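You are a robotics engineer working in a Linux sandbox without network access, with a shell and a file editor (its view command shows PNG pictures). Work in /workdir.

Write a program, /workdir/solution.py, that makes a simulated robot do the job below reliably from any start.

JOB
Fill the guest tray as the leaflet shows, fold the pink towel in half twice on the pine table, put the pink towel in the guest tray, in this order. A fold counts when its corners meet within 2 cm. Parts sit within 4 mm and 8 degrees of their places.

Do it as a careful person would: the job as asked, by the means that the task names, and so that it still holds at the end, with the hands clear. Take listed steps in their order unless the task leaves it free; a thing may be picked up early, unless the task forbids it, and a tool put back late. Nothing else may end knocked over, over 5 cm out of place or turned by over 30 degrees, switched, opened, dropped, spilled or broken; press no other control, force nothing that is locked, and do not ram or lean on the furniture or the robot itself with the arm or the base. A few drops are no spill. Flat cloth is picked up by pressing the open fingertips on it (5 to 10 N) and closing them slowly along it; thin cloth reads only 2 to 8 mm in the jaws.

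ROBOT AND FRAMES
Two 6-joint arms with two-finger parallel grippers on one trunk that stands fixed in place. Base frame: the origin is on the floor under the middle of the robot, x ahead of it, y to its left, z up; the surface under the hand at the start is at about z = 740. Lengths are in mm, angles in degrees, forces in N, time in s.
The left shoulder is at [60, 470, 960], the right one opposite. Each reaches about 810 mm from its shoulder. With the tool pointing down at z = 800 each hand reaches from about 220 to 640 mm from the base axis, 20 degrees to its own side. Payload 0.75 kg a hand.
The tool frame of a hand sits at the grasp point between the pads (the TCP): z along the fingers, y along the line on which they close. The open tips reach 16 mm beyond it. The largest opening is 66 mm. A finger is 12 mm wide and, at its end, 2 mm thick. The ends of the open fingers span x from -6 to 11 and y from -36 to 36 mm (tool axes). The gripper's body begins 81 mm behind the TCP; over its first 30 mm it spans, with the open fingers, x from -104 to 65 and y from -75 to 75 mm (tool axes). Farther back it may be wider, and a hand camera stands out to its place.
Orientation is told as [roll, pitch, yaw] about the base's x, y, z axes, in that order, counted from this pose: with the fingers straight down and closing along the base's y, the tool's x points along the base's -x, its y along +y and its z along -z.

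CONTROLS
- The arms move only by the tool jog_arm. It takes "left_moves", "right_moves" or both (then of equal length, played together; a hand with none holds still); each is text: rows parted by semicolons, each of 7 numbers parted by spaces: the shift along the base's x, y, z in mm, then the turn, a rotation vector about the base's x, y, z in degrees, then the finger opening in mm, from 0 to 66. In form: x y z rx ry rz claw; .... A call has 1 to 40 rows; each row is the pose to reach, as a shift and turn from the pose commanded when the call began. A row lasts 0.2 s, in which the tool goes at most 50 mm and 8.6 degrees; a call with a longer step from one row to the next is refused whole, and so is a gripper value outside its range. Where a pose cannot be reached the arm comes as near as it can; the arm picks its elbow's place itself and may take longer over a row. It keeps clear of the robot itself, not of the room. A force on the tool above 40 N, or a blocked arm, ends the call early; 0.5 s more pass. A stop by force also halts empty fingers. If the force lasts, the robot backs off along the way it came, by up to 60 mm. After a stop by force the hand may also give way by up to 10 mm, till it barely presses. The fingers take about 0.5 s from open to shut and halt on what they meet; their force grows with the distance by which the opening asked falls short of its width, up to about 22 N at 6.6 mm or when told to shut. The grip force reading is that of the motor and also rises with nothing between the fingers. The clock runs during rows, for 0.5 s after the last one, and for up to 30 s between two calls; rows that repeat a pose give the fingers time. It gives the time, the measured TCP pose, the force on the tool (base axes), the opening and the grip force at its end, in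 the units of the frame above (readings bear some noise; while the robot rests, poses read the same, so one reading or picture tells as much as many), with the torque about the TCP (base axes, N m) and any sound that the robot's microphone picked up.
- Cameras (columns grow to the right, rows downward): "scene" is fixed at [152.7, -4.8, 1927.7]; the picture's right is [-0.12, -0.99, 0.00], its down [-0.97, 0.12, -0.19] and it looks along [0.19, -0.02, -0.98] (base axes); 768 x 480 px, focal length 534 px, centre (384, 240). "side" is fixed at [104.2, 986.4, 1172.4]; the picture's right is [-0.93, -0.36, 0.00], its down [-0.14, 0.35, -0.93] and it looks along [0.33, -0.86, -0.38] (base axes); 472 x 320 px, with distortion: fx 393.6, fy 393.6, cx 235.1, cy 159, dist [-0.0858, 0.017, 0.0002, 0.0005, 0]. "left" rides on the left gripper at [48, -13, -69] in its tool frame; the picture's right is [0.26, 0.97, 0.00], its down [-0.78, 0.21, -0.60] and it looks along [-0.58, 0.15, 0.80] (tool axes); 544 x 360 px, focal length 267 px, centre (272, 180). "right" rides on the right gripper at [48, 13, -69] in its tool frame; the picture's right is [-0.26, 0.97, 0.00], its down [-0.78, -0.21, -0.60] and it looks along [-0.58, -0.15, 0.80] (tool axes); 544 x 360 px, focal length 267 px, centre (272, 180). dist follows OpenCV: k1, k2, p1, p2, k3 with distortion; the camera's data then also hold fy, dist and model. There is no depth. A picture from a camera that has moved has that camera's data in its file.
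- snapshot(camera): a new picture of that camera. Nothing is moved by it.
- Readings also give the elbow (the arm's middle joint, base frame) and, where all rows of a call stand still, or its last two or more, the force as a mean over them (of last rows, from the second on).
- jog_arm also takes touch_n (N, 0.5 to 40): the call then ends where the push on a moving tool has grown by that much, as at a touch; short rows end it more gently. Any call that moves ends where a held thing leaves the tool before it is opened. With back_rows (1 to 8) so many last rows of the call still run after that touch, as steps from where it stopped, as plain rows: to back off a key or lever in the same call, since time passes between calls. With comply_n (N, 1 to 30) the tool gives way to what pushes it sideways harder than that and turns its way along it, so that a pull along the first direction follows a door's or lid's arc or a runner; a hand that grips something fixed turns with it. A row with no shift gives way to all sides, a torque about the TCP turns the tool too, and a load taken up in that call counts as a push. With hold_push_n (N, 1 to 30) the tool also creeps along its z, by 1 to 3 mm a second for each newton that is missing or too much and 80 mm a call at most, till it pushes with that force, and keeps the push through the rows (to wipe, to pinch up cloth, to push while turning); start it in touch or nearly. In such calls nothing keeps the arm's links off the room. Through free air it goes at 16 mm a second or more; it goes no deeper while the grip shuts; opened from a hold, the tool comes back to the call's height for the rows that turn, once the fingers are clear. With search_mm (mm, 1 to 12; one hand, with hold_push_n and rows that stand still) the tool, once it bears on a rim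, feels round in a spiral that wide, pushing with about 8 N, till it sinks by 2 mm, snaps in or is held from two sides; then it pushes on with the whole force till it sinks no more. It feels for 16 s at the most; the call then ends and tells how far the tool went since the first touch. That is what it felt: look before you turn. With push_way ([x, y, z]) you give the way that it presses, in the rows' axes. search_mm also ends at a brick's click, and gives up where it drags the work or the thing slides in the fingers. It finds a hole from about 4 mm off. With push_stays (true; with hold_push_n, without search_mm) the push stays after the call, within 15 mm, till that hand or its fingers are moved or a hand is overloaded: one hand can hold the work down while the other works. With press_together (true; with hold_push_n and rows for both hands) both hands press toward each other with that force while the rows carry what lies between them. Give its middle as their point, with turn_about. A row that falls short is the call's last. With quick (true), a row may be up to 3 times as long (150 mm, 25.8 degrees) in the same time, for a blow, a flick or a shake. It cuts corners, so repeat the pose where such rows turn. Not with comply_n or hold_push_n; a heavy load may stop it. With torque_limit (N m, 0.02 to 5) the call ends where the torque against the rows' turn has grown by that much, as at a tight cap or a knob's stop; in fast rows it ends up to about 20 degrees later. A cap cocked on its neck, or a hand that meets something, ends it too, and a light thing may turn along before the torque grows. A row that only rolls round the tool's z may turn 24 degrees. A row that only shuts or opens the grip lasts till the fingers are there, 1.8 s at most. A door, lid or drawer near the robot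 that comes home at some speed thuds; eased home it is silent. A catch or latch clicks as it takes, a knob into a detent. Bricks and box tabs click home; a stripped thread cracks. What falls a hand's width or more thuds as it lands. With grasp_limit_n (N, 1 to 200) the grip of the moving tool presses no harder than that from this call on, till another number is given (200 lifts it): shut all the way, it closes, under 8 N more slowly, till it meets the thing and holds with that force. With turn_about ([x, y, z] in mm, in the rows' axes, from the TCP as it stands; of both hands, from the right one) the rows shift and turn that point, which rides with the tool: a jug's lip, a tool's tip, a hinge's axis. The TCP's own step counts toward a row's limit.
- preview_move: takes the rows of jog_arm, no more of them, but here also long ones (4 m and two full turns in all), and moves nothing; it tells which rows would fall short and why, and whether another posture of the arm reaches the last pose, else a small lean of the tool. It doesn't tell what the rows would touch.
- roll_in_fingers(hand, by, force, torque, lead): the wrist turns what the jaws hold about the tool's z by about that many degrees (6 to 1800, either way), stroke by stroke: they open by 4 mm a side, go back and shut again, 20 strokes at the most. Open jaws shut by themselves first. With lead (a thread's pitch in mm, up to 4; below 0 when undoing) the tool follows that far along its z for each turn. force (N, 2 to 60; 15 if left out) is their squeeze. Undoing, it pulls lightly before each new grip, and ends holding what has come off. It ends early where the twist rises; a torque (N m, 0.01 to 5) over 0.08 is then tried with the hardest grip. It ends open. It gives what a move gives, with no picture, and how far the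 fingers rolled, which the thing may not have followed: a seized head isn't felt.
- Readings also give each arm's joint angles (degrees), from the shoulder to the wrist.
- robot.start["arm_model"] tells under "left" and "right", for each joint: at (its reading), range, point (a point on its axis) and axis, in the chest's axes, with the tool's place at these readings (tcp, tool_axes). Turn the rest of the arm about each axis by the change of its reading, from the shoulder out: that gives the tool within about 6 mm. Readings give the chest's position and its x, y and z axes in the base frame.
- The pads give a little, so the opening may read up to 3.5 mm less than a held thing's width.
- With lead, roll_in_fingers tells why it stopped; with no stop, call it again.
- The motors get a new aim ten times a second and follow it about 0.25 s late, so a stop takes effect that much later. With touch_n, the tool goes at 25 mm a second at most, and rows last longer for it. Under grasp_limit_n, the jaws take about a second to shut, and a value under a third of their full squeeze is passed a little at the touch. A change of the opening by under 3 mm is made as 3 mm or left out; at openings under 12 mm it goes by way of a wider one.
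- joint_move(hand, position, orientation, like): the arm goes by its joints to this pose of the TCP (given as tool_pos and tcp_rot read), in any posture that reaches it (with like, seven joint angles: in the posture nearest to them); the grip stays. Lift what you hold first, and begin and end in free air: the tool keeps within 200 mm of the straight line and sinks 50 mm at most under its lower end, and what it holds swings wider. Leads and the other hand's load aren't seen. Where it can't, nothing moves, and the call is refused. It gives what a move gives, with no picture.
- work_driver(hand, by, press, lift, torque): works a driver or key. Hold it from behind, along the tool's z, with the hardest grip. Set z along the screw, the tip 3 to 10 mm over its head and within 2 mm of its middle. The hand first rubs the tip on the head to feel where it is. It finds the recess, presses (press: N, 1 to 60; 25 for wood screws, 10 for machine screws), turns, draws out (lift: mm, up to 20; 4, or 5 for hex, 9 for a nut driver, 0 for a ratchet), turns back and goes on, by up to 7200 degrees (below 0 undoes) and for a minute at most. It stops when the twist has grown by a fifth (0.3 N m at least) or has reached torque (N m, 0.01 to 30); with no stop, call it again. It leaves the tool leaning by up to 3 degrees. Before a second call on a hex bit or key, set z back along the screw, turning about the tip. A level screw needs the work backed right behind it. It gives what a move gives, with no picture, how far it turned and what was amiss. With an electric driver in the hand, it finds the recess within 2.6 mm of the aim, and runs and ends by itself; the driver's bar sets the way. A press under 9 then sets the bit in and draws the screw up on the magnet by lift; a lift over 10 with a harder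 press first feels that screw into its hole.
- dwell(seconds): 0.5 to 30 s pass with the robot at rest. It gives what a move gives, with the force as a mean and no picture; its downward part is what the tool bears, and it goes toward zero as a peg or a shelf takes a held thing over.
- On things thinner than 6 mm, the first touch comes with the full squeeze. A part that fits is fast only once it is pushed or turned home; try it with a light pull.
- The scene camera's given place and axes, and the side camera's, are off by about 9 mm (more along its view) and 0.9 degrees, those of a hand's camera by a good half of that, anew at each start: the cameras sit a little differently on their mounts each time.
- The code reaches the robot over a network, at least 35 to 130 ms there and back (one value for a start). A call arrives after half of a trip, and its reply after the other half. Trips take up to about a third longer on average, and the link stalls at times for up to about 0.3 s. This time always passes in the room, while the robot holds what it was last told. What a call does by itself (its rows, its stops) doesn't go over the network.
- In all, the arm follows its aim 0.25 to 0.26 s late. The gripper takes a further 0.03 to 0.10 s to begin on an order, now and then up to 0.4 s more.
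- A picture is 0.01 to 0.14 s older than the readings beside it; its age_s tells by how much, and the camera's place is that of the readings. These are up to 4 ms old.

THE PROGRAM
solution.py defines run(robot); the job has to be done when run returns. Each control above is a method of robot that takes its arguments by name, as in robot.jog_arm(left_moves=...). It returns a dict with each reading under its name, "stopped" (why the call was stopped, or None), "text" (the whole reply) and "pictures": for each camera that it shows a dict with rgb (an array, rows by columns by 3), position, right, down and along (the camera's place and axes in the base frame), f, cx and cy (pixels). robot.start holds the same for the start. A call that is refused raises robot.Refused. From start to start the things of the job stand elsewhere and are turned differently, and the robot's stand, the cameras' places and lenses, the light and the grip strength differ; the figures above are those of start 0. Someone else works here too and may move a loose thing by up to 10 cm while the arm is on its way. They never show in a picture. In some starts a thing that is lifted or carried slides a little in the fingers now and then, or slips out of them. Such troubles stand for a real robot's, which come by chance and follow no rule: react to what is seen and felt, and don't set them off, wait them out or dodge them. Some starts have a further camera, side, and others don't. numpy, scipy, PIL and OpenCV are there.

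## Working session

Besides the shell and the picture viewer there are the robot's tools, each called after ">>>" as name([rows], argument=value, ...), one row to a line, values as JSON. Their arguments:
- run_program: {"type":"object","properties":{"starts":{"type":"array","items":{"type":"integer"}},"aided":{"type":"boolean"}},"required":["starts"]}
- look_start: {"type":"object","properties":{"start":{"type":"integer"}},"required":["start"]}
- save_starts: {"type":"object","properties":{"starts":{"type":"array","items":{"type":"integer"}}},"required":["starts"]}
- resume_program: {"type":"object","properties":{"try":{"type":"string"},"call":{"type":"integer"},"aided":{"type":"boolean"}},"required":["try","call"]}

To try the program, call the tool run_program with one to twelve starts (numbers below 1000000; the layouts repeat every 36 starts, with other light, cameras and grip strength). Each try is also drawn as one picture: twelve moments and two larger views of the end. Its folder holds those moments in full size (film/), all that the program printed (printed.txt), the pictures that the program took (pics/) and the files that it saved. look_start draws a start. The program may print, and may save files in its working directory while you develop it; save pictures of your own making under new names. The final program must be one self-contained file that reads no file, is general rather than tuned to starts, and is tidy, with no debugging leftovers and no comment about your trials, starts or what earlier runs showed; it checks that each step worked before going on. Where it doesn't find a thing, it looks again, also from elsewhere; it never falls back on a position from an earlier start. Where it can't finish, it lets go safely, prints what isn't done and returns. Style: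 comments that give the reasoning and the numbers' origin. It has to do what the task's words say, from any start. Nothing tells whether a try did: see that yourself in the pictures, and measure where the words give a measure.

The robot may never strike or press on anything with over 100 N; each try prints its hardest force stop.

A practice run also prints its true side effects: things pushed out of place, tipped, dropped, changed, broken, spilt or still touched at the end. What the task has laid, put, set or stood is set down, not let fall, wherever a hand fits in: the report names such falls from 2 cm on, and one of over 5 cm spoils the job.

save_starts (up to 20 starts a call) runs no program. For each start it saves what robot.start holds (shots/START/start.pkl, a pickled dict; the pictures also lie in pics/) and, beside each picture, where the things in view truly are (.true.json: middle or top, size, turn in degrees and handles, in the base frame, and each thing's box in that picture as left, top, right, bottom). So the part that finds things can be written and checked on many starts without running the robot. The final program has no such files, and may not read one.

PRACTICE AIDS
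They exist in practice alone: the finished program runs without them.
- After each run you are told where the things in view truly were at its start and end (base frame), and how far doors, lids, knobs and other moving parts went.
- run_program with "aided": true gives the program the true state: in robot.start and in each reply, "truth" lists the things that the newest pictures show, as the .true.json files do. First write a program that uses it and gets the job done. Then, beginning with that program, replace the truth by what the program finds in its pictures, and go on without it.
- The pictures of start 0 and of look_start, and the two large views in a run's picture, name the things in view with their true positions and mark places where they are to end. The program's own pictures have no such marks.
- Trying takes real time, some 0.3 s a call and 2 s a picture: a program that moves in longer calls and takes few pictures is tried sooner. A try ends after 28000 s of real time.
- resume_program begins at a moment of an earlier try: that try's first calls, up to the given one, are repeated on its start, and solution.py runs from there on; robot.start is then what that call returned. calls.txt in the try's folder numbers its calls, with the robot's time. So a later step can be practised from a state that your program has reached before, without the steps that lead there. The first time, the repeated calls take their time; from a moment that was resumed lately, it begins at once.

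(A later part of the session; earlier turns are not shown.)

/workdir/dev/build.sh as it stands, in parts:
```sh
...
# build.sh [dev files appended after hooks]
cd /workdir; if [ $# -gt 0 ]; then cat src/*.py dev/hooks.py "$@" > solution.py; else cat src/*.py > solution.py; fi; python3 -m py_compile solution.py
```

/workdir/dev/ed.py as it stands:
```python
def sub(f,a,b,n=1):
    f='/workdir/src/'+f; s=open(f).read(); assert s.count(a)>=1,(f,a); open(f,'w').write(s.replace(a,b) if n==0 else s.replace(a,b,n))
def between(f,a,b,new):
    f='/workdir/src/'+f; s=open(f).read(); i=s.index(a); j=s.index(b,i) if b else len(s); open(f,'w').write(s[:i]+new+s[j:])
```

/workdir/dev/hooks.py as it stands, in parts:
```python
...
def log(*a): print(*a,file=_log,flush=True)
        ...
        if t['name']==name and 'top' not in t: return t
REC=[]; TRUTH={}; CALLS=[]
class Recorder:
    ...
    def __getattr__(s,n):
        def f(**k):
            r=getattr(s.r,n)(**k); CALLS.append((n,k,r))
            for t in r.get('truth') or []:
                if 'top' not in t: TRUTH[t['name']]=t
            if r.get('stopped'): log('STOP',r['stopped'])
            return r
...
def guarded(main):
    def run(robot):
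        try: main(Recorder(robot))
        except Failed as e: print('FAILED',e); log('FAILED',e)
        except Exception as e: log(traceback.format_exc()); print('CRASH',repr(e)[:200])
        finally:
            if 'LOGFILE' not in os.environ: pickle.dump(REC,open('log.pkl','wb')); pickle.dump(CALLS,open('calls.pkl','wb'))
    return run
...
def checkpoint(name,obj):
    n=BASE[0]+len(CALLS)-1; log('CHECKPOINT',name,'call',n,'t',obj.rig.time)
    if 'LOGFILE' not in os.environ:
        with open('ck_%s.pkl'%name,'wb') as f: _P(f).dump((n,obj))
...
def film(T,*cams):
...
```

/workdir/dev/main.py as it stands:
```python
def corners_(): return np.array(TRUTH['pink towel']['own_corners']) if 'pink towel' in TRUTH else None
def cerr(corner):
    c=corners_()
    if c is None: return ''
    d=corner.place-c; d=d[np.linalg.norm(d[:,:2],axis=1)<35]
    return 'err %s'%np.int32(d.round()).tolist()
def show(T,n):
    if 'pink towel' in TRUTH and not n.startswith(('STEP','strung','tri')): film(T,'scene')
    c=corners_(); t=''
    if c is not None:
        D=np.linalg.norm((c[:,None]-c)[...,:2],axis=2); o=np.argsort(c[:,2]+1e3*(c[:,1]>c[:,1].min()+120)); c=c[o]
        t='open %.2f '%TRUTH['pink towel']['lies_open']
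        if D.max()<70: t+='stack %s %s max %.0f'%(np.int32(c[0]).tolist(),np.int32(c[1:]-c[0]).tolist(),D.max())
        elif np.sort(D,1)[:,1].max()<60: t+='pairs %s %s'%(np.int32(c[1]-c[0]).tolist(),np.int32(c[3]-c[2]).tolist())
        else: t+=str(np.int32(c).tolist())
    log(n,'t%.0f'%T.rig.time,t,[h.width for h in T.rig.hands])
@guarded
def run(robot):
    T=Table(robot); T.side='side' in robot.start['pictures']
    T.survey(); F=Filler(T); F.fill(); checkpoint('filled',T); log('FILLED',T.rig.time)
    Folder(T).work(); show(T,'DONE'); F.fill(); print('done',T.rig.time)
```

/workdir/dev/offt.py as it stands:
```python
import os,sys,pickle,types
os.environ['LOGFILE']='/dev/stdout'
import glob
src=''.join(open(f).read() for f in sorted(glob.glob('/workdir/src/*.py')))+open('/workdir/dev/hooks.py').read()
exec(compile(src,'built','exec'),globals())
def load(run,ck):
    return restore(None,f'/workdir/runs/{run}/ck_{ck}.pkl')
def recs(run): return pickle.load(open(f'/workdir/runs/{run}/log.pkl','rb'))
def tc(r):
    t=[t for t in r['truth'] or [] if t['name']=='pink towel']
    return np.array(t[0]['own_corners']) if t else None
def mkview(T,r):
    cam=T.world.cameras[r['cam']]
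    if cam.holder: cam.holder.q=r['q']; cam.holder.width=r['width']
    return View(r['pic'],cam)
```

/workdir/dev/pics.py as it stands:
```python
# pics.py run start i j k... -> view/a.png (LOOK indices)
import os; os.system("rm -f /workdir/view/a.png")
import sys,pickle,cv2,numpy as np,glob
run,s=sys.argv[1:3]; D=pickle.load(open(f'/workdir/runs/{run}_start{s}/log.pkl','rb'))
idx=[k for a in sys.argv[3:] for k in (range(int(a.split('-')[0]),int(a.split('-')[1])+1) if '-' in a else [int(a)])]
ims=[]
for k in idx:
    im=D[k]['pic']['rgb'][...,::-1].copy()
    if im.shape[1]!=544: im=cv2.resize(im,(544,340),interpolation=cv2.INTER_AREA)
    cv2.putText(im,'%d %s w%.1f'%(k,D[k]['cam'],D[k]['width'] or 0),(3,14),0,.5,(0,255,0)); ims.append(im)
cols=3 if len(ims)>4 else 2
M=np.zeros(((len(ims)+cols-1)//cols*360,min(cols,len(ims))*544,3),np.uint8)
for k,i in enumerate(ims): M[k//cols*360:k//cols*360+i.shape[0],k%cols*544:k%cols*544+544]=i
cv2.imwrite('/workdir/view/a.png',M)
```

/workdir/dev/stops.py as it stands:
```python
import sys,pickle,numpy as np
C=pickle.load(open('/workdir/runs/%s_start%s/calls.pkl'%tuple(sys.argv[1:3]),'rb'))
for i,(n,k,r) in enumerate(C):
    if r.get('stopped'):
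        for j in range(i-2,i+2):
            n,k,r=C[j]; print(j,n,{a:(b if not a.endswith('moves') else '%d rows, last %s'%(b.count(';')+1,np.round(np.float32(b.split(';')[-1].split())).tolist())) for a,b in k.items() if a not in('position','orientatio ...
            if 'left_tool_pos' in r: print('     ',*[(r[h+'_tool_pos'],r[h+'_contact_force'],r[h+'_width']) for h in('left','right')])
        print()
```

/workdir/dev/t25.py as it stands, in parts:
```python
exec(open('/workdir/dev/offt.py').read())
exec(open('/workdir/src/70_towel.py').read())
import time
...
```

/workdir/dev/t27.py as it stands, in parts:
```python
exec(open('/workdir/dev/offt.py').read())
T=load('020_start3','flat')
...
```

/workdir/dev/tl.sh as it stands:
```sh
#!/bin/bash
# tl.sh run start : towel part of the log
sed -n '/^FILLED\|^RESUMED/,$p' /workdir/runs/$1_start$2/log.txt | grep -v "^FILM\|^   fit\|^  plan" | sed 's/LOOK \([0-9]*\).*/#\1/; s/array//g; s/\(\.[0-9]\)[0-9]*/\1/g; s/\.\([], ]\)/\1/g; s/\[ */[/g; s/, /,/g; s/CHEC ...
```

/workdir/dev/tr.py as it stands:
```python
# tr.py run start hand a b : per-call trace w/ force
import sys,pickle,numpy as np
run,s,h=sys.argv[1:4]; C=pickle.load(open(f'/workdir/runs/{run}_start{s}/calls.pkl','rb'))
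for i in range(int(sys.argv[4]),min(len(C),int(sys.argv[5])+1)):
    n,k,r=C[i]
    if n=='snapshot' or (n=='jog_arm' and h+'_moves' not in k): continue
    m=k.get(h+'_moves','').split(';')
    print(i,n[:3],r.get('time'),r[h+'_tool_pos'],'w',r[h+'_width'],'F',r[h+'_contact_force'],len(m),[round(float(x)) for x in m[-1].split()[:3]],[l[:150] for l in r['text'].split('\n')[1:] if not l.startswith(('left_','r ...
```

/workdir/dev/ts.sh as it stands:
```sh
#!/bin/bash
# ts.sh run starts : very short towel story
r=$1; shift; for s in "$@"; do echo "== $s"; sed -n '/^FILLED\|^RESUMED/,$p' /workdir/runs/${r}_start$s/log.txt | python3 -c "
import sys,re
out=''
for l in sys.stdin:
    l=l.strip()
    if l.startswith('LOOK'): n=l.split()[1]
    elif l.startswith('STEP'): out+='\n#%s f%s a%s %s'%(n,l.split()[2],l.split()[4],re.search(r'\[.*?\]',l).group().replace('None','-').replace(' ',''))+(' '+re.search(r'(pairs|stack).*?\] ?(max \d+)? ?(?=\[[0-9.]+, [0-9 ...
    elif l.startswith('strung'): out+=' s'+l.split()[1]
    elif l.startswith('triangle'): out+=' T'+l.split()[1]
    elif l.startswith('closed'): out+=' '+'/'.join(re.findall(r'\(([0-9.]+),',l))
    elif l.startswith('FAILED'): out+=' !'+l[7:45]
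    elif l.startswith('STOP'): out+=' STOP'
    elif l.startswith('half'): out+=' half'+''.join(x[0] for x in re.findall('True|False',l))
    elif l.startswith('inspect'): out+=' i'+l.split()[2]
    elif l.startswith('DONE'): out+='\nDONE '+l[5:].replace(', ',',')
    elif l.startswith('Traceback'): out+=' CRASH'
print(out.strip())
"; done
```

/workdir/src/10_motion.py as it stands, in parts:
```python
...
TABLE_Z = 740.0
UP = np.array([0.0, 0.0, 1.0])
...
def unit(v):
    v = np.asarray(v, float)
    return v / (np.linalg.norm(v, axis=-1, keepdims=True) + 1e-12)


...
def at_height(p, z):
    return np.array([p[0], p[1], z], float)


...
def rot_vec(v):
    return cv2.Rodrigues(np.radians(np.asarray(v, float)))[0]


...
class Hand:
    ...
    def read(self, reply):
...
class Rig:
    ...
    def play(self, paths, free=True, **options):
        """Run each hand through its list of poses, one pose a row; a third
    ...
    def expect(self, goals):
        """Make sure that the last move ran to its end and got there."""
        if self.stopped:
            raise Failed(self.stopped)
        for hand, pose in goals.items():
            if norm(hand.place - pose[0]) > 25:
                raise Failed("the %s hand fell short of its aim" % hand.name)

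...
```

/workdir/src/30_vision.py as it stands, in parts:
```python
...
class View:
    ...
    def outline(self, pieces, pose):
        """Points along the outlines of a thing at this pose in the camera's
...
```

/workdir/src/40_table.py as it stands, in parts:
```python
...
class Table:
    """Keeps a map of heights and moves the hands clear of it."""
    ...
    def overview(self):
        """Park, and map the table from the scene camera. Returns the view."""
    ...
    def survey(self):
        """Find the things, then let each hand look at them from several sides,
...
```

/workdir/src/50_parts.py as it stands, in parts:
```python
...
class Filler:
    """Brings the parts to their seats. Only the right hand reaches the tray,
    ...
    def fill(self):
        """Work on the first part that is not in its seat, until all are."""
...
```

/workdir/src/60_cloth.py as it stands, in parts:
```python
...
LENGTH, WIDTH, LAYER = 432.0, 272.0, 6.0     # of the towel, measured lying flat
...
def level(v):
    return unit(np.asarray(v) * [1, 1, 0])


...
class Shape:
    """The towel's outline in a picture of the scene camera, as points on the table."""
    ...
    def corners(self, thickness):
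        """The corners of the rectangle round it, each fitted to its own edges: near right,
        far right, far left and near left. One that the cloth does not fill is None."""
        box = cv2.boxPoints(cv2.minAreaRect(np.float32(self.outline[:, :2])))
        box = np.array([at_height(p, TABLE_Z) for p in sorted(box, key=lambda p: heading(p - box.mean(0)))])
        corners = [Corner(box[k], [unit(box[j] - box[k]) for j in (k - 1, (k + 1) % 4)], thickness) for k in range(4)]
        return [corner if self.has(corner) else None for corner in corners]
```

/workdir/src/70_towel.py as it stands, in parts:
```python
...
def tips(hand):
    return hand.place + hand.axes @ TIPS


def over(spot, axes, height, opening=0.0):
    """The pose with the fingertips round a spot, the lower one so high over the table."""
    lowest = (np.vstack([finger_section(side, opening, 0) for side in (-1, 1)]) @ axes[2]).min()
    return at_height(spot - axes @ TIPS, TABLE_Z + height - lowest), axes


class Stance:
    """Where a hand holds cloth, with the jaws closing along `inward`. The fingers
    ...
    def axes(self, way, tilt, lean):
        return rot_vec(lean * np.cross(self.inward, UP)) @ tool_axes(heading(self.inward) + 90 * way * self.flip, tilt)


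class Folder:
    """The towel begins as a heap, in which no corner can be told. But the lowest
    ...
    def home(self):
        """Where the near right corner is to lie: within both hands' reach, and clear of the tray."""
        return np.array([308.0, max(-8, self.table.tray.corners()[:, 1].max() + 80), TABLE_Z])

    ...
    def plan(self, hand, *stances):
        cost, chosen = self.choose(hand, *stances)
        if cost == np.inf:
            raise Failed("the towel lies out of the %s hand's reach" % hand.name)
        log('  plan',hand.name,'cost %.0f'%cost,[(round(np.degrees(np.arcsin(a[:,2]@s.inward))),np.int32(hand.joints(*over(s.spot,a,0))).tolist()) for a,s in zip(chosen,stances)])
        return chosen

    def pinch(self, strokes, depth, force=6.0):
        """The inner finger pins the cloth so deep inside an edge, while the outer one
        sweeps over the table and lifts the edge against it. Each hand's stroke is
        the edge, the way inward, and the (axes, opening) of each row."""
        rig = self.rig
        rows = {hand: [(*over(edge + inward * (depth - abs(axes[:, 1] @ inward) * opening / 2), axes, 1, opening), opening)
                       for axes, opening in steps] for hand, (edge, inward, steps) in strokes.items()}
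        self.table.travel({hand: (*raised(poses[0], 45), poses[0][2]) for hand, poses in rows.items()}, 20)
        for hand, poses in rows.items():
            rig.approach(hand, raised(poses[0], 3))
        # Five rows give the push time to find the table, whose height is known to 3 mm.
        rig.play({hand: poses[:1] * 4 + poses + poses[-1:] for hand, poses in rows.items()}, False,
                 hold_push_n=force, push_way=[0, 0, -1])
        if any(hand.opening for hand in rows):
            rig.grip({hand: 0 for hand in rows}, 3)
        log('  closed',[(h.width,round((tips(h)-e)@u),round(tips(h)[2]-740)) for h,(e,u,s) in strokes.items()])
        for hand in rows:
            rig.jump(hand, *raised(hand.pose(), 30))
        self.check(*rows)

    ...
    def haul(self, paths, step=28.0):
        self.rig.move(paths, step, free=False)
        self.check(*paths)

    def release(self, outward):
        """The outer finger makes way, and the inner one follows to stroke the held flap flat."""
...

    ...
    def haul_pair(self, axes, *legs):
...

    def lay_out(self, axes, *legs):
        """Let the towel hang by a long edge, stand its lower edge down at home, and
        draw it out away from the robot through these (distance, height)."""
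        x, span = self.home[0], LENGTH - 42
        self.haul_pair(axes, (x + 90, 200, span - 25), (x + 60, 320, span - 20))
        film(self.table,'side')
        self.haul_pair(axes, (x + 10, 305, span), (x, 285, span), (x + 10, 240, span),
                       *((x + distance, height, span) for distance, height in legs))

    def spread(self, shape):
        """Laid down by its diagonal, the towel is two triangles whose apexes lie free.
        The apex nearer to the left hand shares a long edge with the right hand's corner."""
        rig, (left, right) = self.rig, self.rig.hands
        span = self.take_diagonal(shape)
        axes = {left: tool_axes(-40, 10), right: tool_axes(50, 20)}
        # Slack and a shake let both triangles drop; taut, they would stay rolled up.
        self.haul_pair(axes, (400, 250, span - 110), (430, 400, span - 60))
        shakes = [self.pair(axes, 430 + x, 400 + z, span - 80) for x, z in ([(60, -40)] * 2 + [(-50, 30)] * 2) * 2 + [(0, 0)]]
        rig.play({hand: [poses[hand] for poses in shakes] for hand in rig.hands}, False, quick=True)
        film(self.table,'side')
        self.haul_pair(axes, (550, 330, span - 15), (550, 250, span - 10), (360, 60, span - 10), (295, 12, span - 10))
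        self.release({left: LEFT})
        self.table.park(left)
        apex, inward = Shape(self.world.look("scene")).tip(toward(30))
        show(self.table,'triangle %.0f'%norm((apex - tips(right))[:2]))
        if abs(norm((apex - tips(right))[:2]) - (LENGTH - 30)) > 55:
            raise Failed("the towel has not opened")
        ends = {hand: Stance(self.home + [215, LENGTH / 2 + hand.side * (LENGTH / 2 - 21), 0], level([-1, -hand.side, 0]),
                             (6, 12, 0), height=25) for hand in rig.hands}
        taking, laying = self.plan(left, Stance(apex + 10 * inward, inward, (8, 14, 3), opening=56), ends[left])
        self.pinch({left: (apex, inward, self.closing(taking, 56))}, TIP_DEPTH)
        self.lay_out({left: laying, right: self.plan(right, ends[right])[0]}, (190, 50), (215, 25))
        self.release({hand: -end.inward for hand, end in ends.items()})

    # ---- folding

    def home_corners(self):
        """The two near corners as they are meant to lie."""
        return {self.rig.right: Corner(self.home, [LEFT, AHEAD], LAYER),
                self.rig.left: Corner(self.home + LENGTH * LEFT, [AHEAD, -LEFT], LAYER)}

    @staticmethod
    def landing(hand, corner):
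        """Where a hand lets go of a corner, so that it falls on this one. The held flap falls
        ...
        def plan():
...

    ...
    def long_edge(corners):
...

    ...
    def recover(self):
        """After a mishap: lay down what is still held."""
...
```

View /workdir/view/a.png

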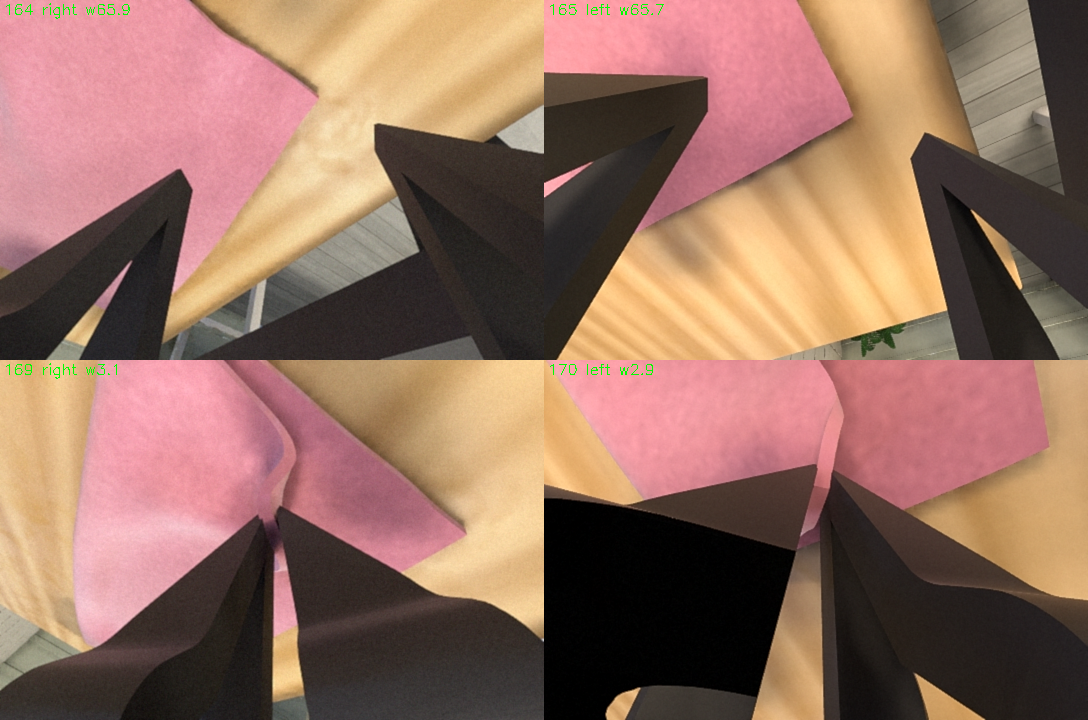

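```bash
cd /workdir; python3 - <<'EOF'
s=open('dev/hooks.py').read()
s=s.replace("REC=[]; TRUTH={}; CALLS=[]","""class _Rec(list):
    f=None
    def append(s,e):
        if 'LOGFILE' not in os.environ:
            s.f=s.f or open('log.pkl','wb'); pickle.dump(e,s.f); s.f.flush()
        list.append(s,None)
REC=_Rec(); TRUTH={}; CALLS=[]""")
s=s.replace("CALLS.append((n,k,r))","CALLS.append((n,k,{a:b for a,b in r.items() if a!='pictures'}))")
s=s.replace("pickle.dump(REC,open('log.pkl','wb')); ","")
open('dev/hooks.py','w').write(s)
loader='''def recs(run):
    f=open(f'/workdir/runs/{run}/log.pkl','rb'); out=[]
    while True:
        try: e=pickle.load(f)
        except EOFError: return out
        if isinstance(e,list): return e
        out.append(e)
'''
s=open('dev/offt.py').read(); s=s.replace("def recs(run): return pickle.load(open(f'/workdir/runs/{run}/log.pkl','rb'))\n",loader); open('dev/offt.py','w').write(s)
s=open('dev/pics.py').read(); s=s.replace("run,s=sys.argv[1:3]; D=pickle.load(open(f'/workdir/runs/{run}_start{s}/log.pkl','rb'))",loader+"run,s=sys.argv[1:3]; D=recs(f'{run}_start{s}')"); open('dev/pics.py','w').write(s)
EOF
grep -n "log.pkl" dev/endcheck.py dev/tr.py; sed -n '/^class View/,$p' src/30_vision.py; df -h /workdir | tail -1; grep -c "fit guest tray False" runs/029_start*/log.txt
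```

```text
class View:
    """One picture. Colours are taken as log ratios and counted from the
    wood's, which cancels the camera's cast, the light and the shadows."""

    def __init__(self, picture, camera):
        self.camera, self.hand = camera, camera.holder
        self.f = picture["f"]
        self.centre = np.array([picture["cx"], picture["cy"]]) - 0.5
        self.q = self.hand and self.hand.q
        self.rgb = picture["rgb"]
        r, g, b = self.planes = cv2.split(cv2.GaussianBlur(self.rgb.astype(np.float32), (0, 0), 0.6) + 8)
        tones = np.stack([np.log(r / g), np.log(b / g), np.log((r + g + b) / 3)])
        self.size = np.array(r.shape[::-1])
        if camera.wood is None:
            camera.wood = self.wood_tones(tones)
        self.red, self.blue, self.light = tones - camera.wood[:, None, None]
        self.maps = {}

    def wood_tones(self, tones):
        """The commonest warm, light colour on the table ahead of the robot."""
        uv = np.stack(np.meshgrid(*map(np.arange, self.size)), -1)
        ground = self.hit(uv, TABLE_Z)
        ahead = (np.abs(ground[..., 0] - 580) < 300) & (np.abs(ground[..., 1]) < 550)
        warm = ahead & (tones[0] - tones[1] > 0.2) & (tones[1] < -0.1)
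        return np.median(tones[:, warm & (tones[2] > np.median(tones[2, warm]) - 0.2)], axis=1)

    def likeness(self, colour):
        """How much each pixel has of a colour, mostly from 0 to 1. The limits
        lie between the clusters that the things form in (red, blue, light)."""
        if colour not in self.maps:
            red, blue, light = self.red, self.blue, self.light
            self.maps[colour] = np.float32({
                "dark": lambda: -1.5 * np.exp(light),
                "brown": lambda: ramp(light, -0.3, -0.6) * ramp(red, -0.1, 0.0) * ramp(blue, 0.6, 0.45),
                "white": lambda: ramp(blue - red, 0.05, 0.45) * ramp(red, 0.06, -0.04) * ramp(red, -0.55, -0.35)
                * ramp(light, -0.9, -0.55),
                "yellow": lambda: ramp(blue, -0.05, -0.35) * ramp(red + 0.15 * blue, 0.08, -0.02),
                "orange": lambda: ramp(red - blue, 0.1, 0.5) * ramp(red, -0.04, 0.04) * ramp(blue, 0.05, -0.05)
                * ramp(light, -1.5, -1.0),
                "teal": lambda: ramp(red, -0.2, -0.7) * ramp(blue, 0.0, 0.2),
                "purple": lambda: ramp(blue - 0.7 * np.abs(red - 0.08), 0.3, 0.7),
                "pink": lambda: ramp(blue, 0.05, 0.3) * ramp(red, -0.05, 0.07) * ramp(blue - 0.7 * red, 0.62, 0.5)
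                * ramp(light + 2 * blue + red, 0.15, 0.5),
                "robot": lambda: (light < -0.7) & (red < 0.03) & (red > -0.45) & (blue > 0.1) & (blue < 0.6),
                "wood": lambda: (np.abs(red) < 0.12) & (np.abs(blue - 0.02) < 0.16) & (light > -0.7),
            }[colour]())
        return self.maps[colour]

    def sharpen(self, uv, normals):
        """A likeness puts an edge up to 2 px toward its darker side. This is the
        way from there, along the normal, to where the plain colours change."""
        line, way = np.arange(-2, 2.01, 0.5), np.zeros(len(uv))
        for _ in range(3):
            at = uv[:, None] + (way[:, None] + line)[..., None] * normals[:, None]
            change = np.diff(np.stack([sample(plane, at) for plane in self.planes], -1), axis=1)
            weight = np.maximum(np.einsum("ijk,ik->ij", change, change.sum(1)), 1e-3) ** 2
            way = np.clip(way + weight @ (line[1:] - 0.25) / weight.sum(1), -2, 2)
        return way

    def carrier(self, d=0.0):
        return self.hand.tool(self.q + self.hand.zero + d) if self.hand else (np.zeros(3), np.eye(3))

    def pose(self):
        return compose(self.carrier(), self.camera.local)

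    def pixels(self, points):
        """Where points given in the camera's own frame appear."""
        return points[..., :2] / np.maximum(points[..., 2:], 1.0) * self.f + self.centre

    def project(self, points):
        eye, axes = self.pose()
        return self.pixels((np.asarray(points) - eye) @ axes)

    def hit(self, uv, z):
        """Where the rays through these pixels come down to the height z."""
        eye, axes = self.pose()
        flat = (np.asarray(uv, float) - self.centre) / self.f
        rays = np.concatenate([flat, np.ones_like(flat[..., :1])], -1) @ axes.T
        return eye + rays * (z - eye[2]) / np.minimum(rays[..., 2:], -1e-3)

    def within(self, uv, margin=3):
        return ((uv > margin) & (uv < self.size - 1 - margin)).all(-1)

    def outline(self, pieces, pose):
        """Points along the outlines of a thing at this pose in the camera's
        frame: in the thing's frame, with their outward normals in the picture."""
        hulls, points, normals = [], [], []
        for piece in pieces:
            piece = piece.beyond(pose[1][2], 8 - pose[0][2])
            if piece is None:
                continue
            uv = self.pixels(piece.points @ pose[1].T + pose[0])
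            order = cv2.convexHull(uv.astype(np.float32), returnPoints=False)[:, 0]
            hulls.append(uv[order].astype(np.float32))
            a, b = order, np.roll(order, -1)
            keep = ~(piece.cut[a] & piece.cut[b])
            a, b = a[keep], b[keep]
            lengths = np.linalg.norm(uv[b] - uv[a], axis=1)
            ends = np.cumsum(lengths)
            along = np.arange(0.5, lengths.sum() - 0.1, np.clip(lengths.sum() / 70, 1.5, 7))
            k = np.searchsorted(ends, along)
            t = (1 - (ends[k] - along) / lengths[k])[:, None]
            near, far = (piece.points[end[k]] @ pose[1][2:].T + pose[0][2] for end in (a, b))
            t = t * near / (t * near + (1 - t) * far)    # evenly spaced in the picture
            points.append(piece.points[a[k]] * (1 - t) + piece.points[b[k]] * t)
            normals.append(unit(uv[b[k]] - uv[a[k]])[:, ::-1] * [1, -1])
        if not points:
            return np.zeros((0, 3)), np.zeros((0, 2))
        points, normals = np.vstack(points), np.vstack(normals)
        if len(pieces) == len(POCKETS) + 1:
            # The tray's walls hide the edges of its pockets from a low eye.
            eye = -pose[1].T @ pose[0]
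            rim = points + (eye - points) * (TRAY_HEIGHT - BOARD_Z) / (eye[2] - BOARD_Z)
            shown = (np.abs(points[:, 2] - BOARD_Z) > 0.01) | (np.abs(rim - BOARD[0])[:, :2] < BOARD[1]).all(1)
        else:
            outside = self.pixels(points @ pose[1].T + pose[0]) + normals
            shown = np.array([all(cv2.pointPolygonTest(hull, tuple(p), False) < 0 for hull in hulls)
                              for p in outside], bool)
        return points[shown], normals[shown]


# --------------------------------------------------------------------------
# What the robot believes: its own errors and the things' poses
# --------------------------------------------------------------------------

# Spreads (three shifts in mm, three turns in degrees) of a thing that has just been found or put down.
STANDING = (60, 60, 0.3, 0.2, 0.2, 15)
# The share of each joint's error that changes with the posture, in degrees, and the way it takes to change.
SAG, SAG_WAY = 0.15, 200.0
SHIFT = (7, 7, 4, 0, 0, 0)


class World:
    """A Kalman filter over the joints' offsets, the cameras' mounts and the
    things' poses. Each outline that is fitted to a picture improves them all,
    so the arms' errors of several degrees are learnt as the work goes on."""

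    def __init__(self, rig):
        self.rig = rig
        start = rig.robot.start["pictures"]
        self.cameras = {"scene": Body("scene", given_pose(start["scene"]))}
        self.told_mounts = {hand: relative(hand.tool(hand.q), given_pose(start[hand.name])) for hand in rig.hands}
        self.cameras.update({hand.name: Body(hand.name, mount, hand) for hand, mount in self.told_mounts.items()})
        self.things = {name: Body(name) for name in SHAPES}
        self.fingers = {hand: Body("fingers", (np.zeros(3), np.eye(3)), hand) for hand in rig.hands}
        blocks = [*self.cameras.values(), *self.things.values(), *self.fingers.values(),
                  *itertools.product(rig.hands, ("offset", "sag", "shift")), "swell"]
        self.block = {key: slice(6 * k, 6 * k + 6) for k, key in enumerate(blocks)}
        self.cov = np.zeros((6 * len(blocks),) * 2)
        # The errors' sizes are those that the robot's description gives.
        for camera in self.cameras.values():
            camera.wood = None
            self.doubt(camera, (6, 4, 7, 0.4, 0.4, 0.4) if camera.holder else (9, 9, 16, 0.8, 0.8, 0.8))
        for hand in rig.hands:
            self.doubt((hand, "offset"), (0.6, 0.6, 0.8, 2, 2, 2))
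            self.doubt((hand, "sag"), (SAG,) * 6)
            self.doubt((hand, "shift"), SHIFT)
        self.sag = {hand: np.zeros(6) for hand in rig.hands}
        self.last_seen_from = {hand: hand.place for hand in rig.hands}

    def doubt(self, key, spread):
        """Forget what was known about a block, but for its mean."""
        k = self.block[key]
        self.cov[k], self.cov[:, k] = 0, 0
        self.cov[k, k] = np.diag(np.square(spread))

    def loosen(self, things, spread):
        """Allow for some things having been nudged as one."""
        together = np.zeros((len(self.cov), 6))
        for thing in things:
            together[self.block[thing]] = np.eye(6)
            together[self.block[thing]][:3, 3:] = np.radians(np.cross(np.eye(3), thing.place - things[0].place)).T
        self.cov += together @ np.diag(np.square(spread)) @ together.T

    def look(self, name):
        return self.take_in(name, self.rig.robot.snapshot(camera=name)["pictures"][name])

    def take_in(self, name, picture):
        hand = self.cameras[name].holder
        if hand:
            # The camera's pose is told more finely, and later, than the tool's.
            p, axes = compose(given_pose(picture), inverse(self.told_mounts[hand]))
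            q = hand.joints(p + hand.shift, axes, hand.q)
            if q is not None and np.abs(q - hand.q).max() < 1:
                hand.q = q
        view = View(picture, self.cameras[name])
        if hand:
            place = view.carrier()[0]
            kept = 0.98 * np.exp(-norm(place - self.last_seen_from[hand]) / SAG_WAY)
            self.last_seen_from[hand] = place
            k = self.block[hand, "sag"]
            self.cov[k] *= kept
            self.cov[:, k] *= kept
            self.cov[k, k] += (1 - kept ** 2) * SAG ** 2 * np.eye(6)
            hand.zero = hand.zero - (1 - kept) * self.sag[hand]
            self.sag[hand] = kept * self.sag[hand]
            self.fingers[hand].pieces = finger_pair(hand.width)
        return view

    def seen_pose(self, view, thing, d=None):
        """A thing's pose in the camera's frame, with the belief changed by d."""
        d = np.zeros(len(self.cov)) if d is None else d
        eye, pose = view.camera.nudged(d[self.block[view.camera]]), thing.nudged(d[self.block[thing]])
        if thing.holder is not view.hand:
            if view.hand:
                offset, sag, shift = (d[self.block[view.hand, kind]] for kind in ("offset", "sag", "shift"))
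                eye = compose(view.carrier(offset + sag), eye)
                eye = eye[0] + shift[:3], eye[1]
            if thing.holder:
                pose = compose(thing.holder.pose(), pose)
        return relative(eye, pose)

    def hidden(self, view, thing):
        """The pixels where the robot or another thing may cover this one."""
        cover = np.zeros(view.size[::-1], np.uint8)
        if thing.name != "fingers":
            cover |= cv2.morphologyEx(np.uint8(view.likeness("robot")), cv2.MORPH_OPEN, np.ones((3, 3)))
        if thing.name == "guest tray":
            cover |= view.likeness("pink") > 0.5
        depth = norm(self.seen_pose(view, thing)[0])
        for other in [*self.things.values(), self.fingers.get(view.hand)]:
            if other is None or other is thing or other.local is None or other.name == "guest tray":
                continue
            p, axes = self.seen_pose(view, other)
            if thing.name == "guest tray" or other.holder or norm(p) < depth:
                for points in [piece.points for piece in other.pieces] if other.solid is None else [other.solid]:
                    seen = points @ axes.T + p
                    if seen[:, 2].min() > 8:
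                        cv2.fillConvexPoly(cover, cv2.convexHull(np.int32(view.pixels(seen).round())), 1)
        return grown(cover, 4 if view.hand else 2)

    def match(self, view, thing, span, hidden=None):
        """Slide the thing's outline over the picture by up to `span` pixels.
        Returns the best contrast across it, and that shift."""
        pose = self.seen_pose(view, thing)
        points, normals = view.outline(thing.pieces, pose)
        uv = view.pixels(points @ pose[1].T + pose[0])
        shown = view.within(uv)
        if hidden is not None:
            shown &= sample(np.float32(hidden), uv) < 0.5
        if shown.sum() < 10:
            return 0.0, np.zeros(2)
        uv, normals = uv[shown], normals[shown]
        image, best = view.likeness(thing.pieces[0].colour), np.zeros(2)
        for step, reach in ((max(1.0, span / 12), span), (0.5, max(1.0, span / 12))):
            line = np.arange(-reach, reach + 0.01, step)
            shifts = best + np.stack(np.meshgrid(line, line), -1).reshape(-1, 2)
            at, across = uv + shifts[:, None], normals * max(1.5, step)
            scores = np.clip(sample(image, at - across) - sample(image, at + across), -0.5, 0.7).mean(1)
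            best = shifts[scores.argmax()]
        return scores.max(), best

    def fit(self, view, thing, share=0.55, least=0.2):
        """Fit the thing's outline to the picture's edges. The belief is updated
        only if edges lie along `share` of what is not hidden and `least` of
        the whole, and the change is plausible. Returns whether it was."""
        # Blur and the colour's limits shift a whole outline in or out, so its size tells little.
        self.doubt("swell", (0.5, 0, 0, 0, 0, 0))
        keys = ["swell", view.camera, thing] + [key for key in self.block if isinstance(key, tuple) and key[0] is view.hand]
        free = np.concatenate([np.arange(len(self.cov))[self.block[key]] for key in keys])
        free = free[np.diag(self.cov)[free] > 0]
        prior = self.cov[np.ix_(free, free)]
        image, hidden = view.likeness(thing.pieces[0].colour), self.hidden(view, thing)
        d = np.zeros(len(self.cov))
        for round_, reach in enumerate((7, 5, 4, 3, 2.5, 2.5)):
            pose = self.seen_pose(view, thing, d)
            points, normals = view.outline(thing.pieces, pose)
            seen = points @ pose[1].T + pose[0]
            uv = view.pixels(seen) + d[free[0]] * normals
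            shown, whole = view.within(uv), len(uv)
            if shown.sum() < 12:
                return False
            points, normals, seen, uv = points[shown], normals[shown], seen[shown], uv[shown]
            slopes = [np.ones(len(uv))]
            for k in free[1:]:
                p, axes = self.seen_pose(view, thing, d + 0.01 * (np.arange(len(d)) == k))
                slopes.append(((view.pixels(points @ axes.T + p) - view.pixels(seen)) * normals).sum(1) / 0.01)
            slopes = np.array(slopes).T
            shift = np.zeros(2)
            if round_ == 0:
                spread = np.sqrt(np.einsum("ij,jk,ik->i", slopes, prior, slopes).max())
                shift = self.match(view, thing, np.clip(3 * spread, 3, 48 if view.hand else 10), hidden)[1]
            offsets, found = nearest_edges(image, uv + shift, normals, reach if view.hand else 0.6 * reach)
            if view.hand:    # in the scene's coarse picture, shadows lie too close to the edges
                offsets += view.sharpen(uv + shift + offsets[:, None] * normals, normals)
            offsets += normals @ shift
            column, row = np.clip(uv + shift, 0, view.size - 1).round().astype(int).T
            shown = ~hidden[row, column] & view.within(uv + shift)
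            found &= shown
            if found.sum() < 12:
                return False
            # An edge is good to 0.4 px and a shape to 0.2 mm; neighbours err alike, so 20 count at most.
            noise = np.hypot(0.4, 0.2 * view.f / seen[:, 2])
            misfit = offsets - normals @ shift
            for _ in range(3):
                weights = found / (1 + (misfit / (noise * reach / 2)) ** 2) / noise ** 2 / max(1, found.sum() / 20)
                information = slopes.T @ (weights[:, None] * slopes)
                step = np.linalg.solve(information + np.linalg.inv(prior),
                                       slopes.T @ (weights * (offsets + slopes @ d[free])))
                misfit = offsets - slopes @ (step - d[free])
            d[free] = step
        good = found & (np.abs(misfit) < 2.5 * noise)
        pull = np.linalg.solve(prior, d[free])
        self.last = dict(uv=uv, normals=normals, offsets=offsets, good=good, shown=shown, chi=pull @ d[free], misfit=misfit, points=points, swell=d[free[0]])
        if good.sum() < max(12, share * shown.sum(), min(least * whole, 45)) or pull @ d[free] > 45:
            return False
        link = self.cov[:, free].copy()
        self.cov -= link @ np.linalg.solve(np.eye(len(free)) + information @ prior, information) @ link.T
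        self.cov = (self.cov + self.cov.T) / 2
        self.correct(link @ pull)
        return True

    def correct(self, d):
        for key, k in self.block.items():
            if isinstance(key, tuple):
                hand, kind = key
                if kind == "shift":
                    hand.shift, hand.shoulder = hand.shift + d[k][:3], hand.shoulder + d[k][:3]
                else:
                    hand.zero = hand.zero + d[k]
                if kind == "sag":
                    self.sag[hand] = self.sag[hand] + d[k]
            elif isinstance(key, Body) and key.local is not None:
                key.local = key.nudged(d[k])

    def find_fingers(self, view):
        """The first fit of the fingers, which tells where their camera sits.
        It may be 20 mm off along its view, which makes them a quarter larger."""
        camera, fingers = view.camera, self.fingers[view.hand]
        p, axes = camera.local
        trials = []
        for depth in range(-21, 22, 3):
            camera.local = (p + depth * axes[:, 2], axes)
            for span in (48, 8):
                score, shift = self.match(view, fingers, span)
                # A shift in the picture is mostly one of the camera across its view.
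                away = (TIP * UP - camera.local[0]) @ axes[:, 2]
                camera.local = (camera.local[0] - axes[:, :2] @ shift * away / view.f, axes)
            trials.append((score, camera.local))
        camera.local = max(trials, key=lambda trial: trial[0])[1]
        if self.fit(view, fingers, 0.75):
            return True
        camera.local = (p, axes)
        return False

    def footing(self, place):
        """The height at which a thing would stand here, and the spread of its pose."""
        tray = self.things["guest tray"]
        if tray.local is not None and (np.abs(relative(tray.local, (place, DOWN))[0][:2]) < TRAY_HALF).all():
            return TABLE_Z + 8, (60, 60, 4, 3, 3, 15)
        return TABLE_Z, STANDING

    def find(self, view, thing, near=None):
        """Look for a thing anywhere on the table, or within 160 mm of `near`:
        try its outline at each patch of its colour. Returns whether it is there."""
        tray = thing.name == "guest tray"
        top = thing.solid[:, 2].max()
        # Of the turns that look alike, the one nearest to the last is kept, since a grasp may be planned on it.
        last = 0 if thing.local is None or not thing.upright else thing.yaw
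        if top < 30:
            stances = [rot_z(yaw) for yaw in (range(-45, 46, 3) if tray else last + np.arange(-90, 90, 10))]
        else:    # a round thing that has been in a hand may have toppled
            stances = [rot_z(last)] + [rot_z(yaw) @ rot_y(90) for yaw in range(0, 360 * thing.handled, 12)]
        before, trials = (thing.local, thing.holder, self.cov.copy()), []
        thing.holder = None
        for blob in blobs(view.likeness("brown" if tray else thing.pieces[0].colour) > 0.5, 15):
            middle = np.argwhere(blob).mean(0)[::-1]
            z, spread = (TABLE_Z, STANDING) if tray else self.footing(view.hit(middle, TABLE_Z + 0.8 * top))
            place = at_height(view.hit(middle, z + 0.8 * top), z)
            if not (150 < place[0] < 900 and abs(place[1]) < 800) or near is not None and norm(place - near) > 160:
                continue
            corners = view.project(np.vstack([piece.points for piece in thing.pieces]) + place)
            size = blob.sum() / cv2.contourArea(cv2.convexHull(np.float32(corners)))
            # The leaflet and the walls have white patches too, but no wood round them.
            around = grown(blob, 7) & ~grown(blob, 3) & ~(view.likeness("robot") > 0)
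            wooden = np.max([view.likeness(colour) for colour in ("wood", "brown", "pink")], 0)[around].sum() > 0.5 * around.sum()
            if not 0.15 < size < 2.5 or near is None and not wooden:
                continue
            for axes in stances:
                head = 0.8 * top * axes[:, 2]
                height = z + head[2] - (thing.solid @ axes[2]).min()
                thing.local = (view.hit(middle, height) - head, axes)
                score, shift = self.match(view, thing, np.clip(0.5 * np.sqrt(blob.sum()), 4, 40))
                trials.append((score * (1 if axes[2, 2] > 0.5 else 0.9), (view.hit(middle + shift, height) - head, axes), spread))
        for score, thing.local, spread in sorted(trials, key=lambda trial: -trial[0])[:2]:
            self.doubt(thing, spread)
            if score > 0.2 and self.fit(view, thing, least=0.45):
                return True
        thing.local, thing.holder, self.cov = before
        return False


def nearest_edges(image, uv, normals, reach):
    """Along each normal, the offset of the steepest fall within `reach`
    pixels, to a fraction of a pixel, and whether there is a clear one."""
    line = np.arange(-reach - 1, reach + 1.01, 0.5)
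    profile = sample(image, uv[:, None] + line[:, None] * normals[:, None])
    fall, line = profile[:, :-3] - profile[:, 3:], (line[:-3] + line[3:]) / 2
    rows = np.arange(len(uv))
    k = np.clip((fall * np.exp(-0.5 * (line / reach) ** 2)).argmax(1), 1, len(line) - 2)
    for _ in range(2):
        k = np.clip(k + (fall[rows, k + 1] > fall[rows, k]) - (fall[rows, k - 1] > fall[rows, k]), 1, len(line) - 2)
    a, b, c = (fall[rows, k + i] for i in (-1, 0, 1))
    offsets = line[k] + 0.5 * np.clip((a - c) / (2 * np.minimum(a - 2 * b + c, -1e-6)), -1, 1)
    return offsets, (b > 0.08) & (b >= a) & (b >= c)
/dev/vda        252G   15G   67G  19% /
runs/029_start10/log.txt:12
runs/029_start11/log.txt:7
runs/029_start12/log.txt:13
runs/029_start13/log.txt:7
runs/029_start8/log.txt:23
runs/029_start9/log.txt:3
```

```bash
cd /workdir; cat > /tmp/e.py <<'EOF'
exec(open('/workdir/dev/ed.py').read())
f='70_towel.py'
sub(f,"""        if any(hand.opening for hand in rows):
""","""        rig.expect({})
        if any(hand.opening for hand in rows):
""")
sub(f,"""        self.lay_out({left: laying, right: self.plan(right, ends[right])[0]}, (190, 50), (215, 25))
""","""        axes = {left: laying, right: self.plan(right, ends[right])[0]}
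        self.shed(axes)
        self.lay_out(axes, (190, 50), (215, 25))
""")
sub(f,"""    # ---- folding
""","""    def shed(self, axes):
        \"\"\"The other triangle may lie over the edge between the hands. It slides off when that edge hangs steeply.\"\"\"
        left, right = self.rig.hands
        y = self.home[1] + 20
        self.haul({left: [over([420, y + 240, 0], axes[left], 270), over([400, y + 130, 0], axes[left], 510)],
                   right: [over([340, y, 0], axes[right], 50), over([380, y, 0], axes[right], 150)]})
        film(self.table,'side')

    # ---- folding
""")
between(f,"        self.haul_pair(axes, (x + 90, 200, span - 25)","        film(self.table,'side')\n        self.haul_pair(axes, (x + 10, 305","""        if tips(self.rig.left)[2] < TABLE_Z + 200:
            self.haul_pair(axes, (x + 90, 200, span - 25))
        self.haul_pair(axes, (x + 60, 320, span - 20))
""")
EOF
python3 /tmp/e.py
cat > dev/exp14.py <<'EOF'
import random
RND=random.Random(os.getcwd())
def shed(self,axes):
    left,right=self.rig.hands; y=self.home[1]+20
    v=RND.choice('ABC'); log('variant',v)
    dy,zl,zr={'A':(150,480,130),'B':(70,520,150),'C':(130,510,150)}[v]
    top={left: over([400, y + dy, 0], axes[left], zl), right: over([380, y, 0], axes[right], zr)}
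    self.haul({left: [over([420, y + 240, 0], axes[left], 270), top[left]], right: [over([340, y, 0], axes[right], 50), top[right]]})
    if v=='C':
        self.rig.play({h:[(p[0]+d,p[1]) for d in ([np.array([45.,0,-25])]*2+[np.array([-45.,0,0])]*2)*2+[np.zeros(3)]] for h,p in top.items()},False,quick=True)
    film(self.table,'side'); log('shed',np.int32(corners_()).tolist())
Folder.shed=shed
VAR={'A':(34,50,None,6),'B':(34,50,5,10),'C':(34,50,3.5,9),'D':(44,60,5,12),'E':(44,60,None,6),'F':(44,60,None,3),'G':(34,50,2,6),'H':(40,56,None,12)}
def near_truth():
    c=corners_(); o=np.argsort(c[:,0])[:2]; o=o[np.argsort(c[o,1])]
    return [(k,level(unit(c[k-1]-c[k])+unit(c[(k+1)%4]-c[k]))) for k in o]
def pinch_trials(F,n):
    rig=F.rig; names=list(VAR); RND.shuffle(names)
    for name in (names*3)[:n]:
        depth,W,dz,last=VAR[name]; c=corners_(); N=dict(zip((rig.right,rig.left),near_truth())); S={}; A={}
        for h,(k,u) in N.items():
            e=at_height(c[k],740); a=F.plan(h,Stance(e+20*u,u,(6,),opening=W))[0]; A[h]=lambda l,a=a,u=u: rot_vec((l-6)*np.cross(u,UP))@a
            S[h]=(e,u,[(A[h](last),w) for w in np.linspace(W,0,7)] if dz is None else [(A[h](np.degrees(np.arcsin(dz/w))),w) for w in np.linspace(W,last,7)])
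        try:
            F.pinch(S,depth); d0={h:(corners_()[k]-tips(h))@h.axes for h,(k,u) in N.items()}
            F.haul({h:[over(S[h][0]+u*(depth-4),A[h](20),70)] for h,(k,u) in N.items()},20); w={h:h.width for h in N}
            d1={h:(corners_()[k]-tips(h))@h.axes for h,(k,u) in N.items()}
            F.haul({h:[over(S[h][0]+u*(depth-12),A[h](20),z) for z in (22,12)] for h,(k,u) in N.items()},12); t={h:tips(h) for h in N}
            F.release({h:-u for h,(k,u) in N.items()}); c2=corners_()
            for h,(k,u) in N.items(): log('TRIAL',name,h.name,'z0',int(c[k][2]-740),'w',w[h],'in',np.int32(d0[h].round()).tolist(),np.int32(d1[h].round()).tolist(),'out',round((t[h]-c2[k])@u),round((c2[k]-t[h])@np.cross(UP,u)),round(c2[k][2]-740))
        except Failed as e:
            log('TRIAL',name,'failed',e,[h.width for h in rig.hands]); F.centre=corners_().mean(0); F.recover()
@guarded
def run(robot):
    T=Table(robot); T.side='side' in robot.start['pictures']
    T.survey(); Filler(T).fill(); checkpoint('filled',T); log('FILLED',T.rig.time); F=Folder(T); t0=T.rig.time; tried=False
    for F.rounds in range(9):
        shape=Shape(T.overview()); F.centre=shape.outline.mean(0); corners=shape.corners(LAYER)
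        show(T,'STEP folds %d area %.2f %s'%(0,shape.area/LENGTH/WIDTH,[c and round(c.gap) for c in corners]))
        try:
            if not tried and shape.area>.85*LENGTH*WIDTH and F.long_edge({0:corners[0],1:corners[3]}):
                tried=True; checkpoint('flat',F); pinch_trials(F,10); continue
            if T.rig.time>t0+420: break
            F.spread(shape)
        except Failed as e: log('FAILED',e); F.recover()
EOF
sed -n '1,/^@guarded/p' dev/main.py | head -n -1 > dev/show.py; sed -i '1,/^@guarded/{/^@guarded/!d}' dev/main.py; cat dev/main.py; sed -i 's#dev/hooks.py "\$@"#dev/hooks.py dev/show.py "$@"#' dev/build.sh; dev/build.sh dev/exp14.py
```

```text
@guarded
def run(robot):
    T=Table(robot); T.side='side' in robot.start['pictures']
    T.survey(); F=Filler(T); F.fill(); checkpoint('filled',T); log('FILLED',T.rig.time)
    Folder(T).work(); show(T,'DONE'); F.fill(); print('done',T.rig.time)
```

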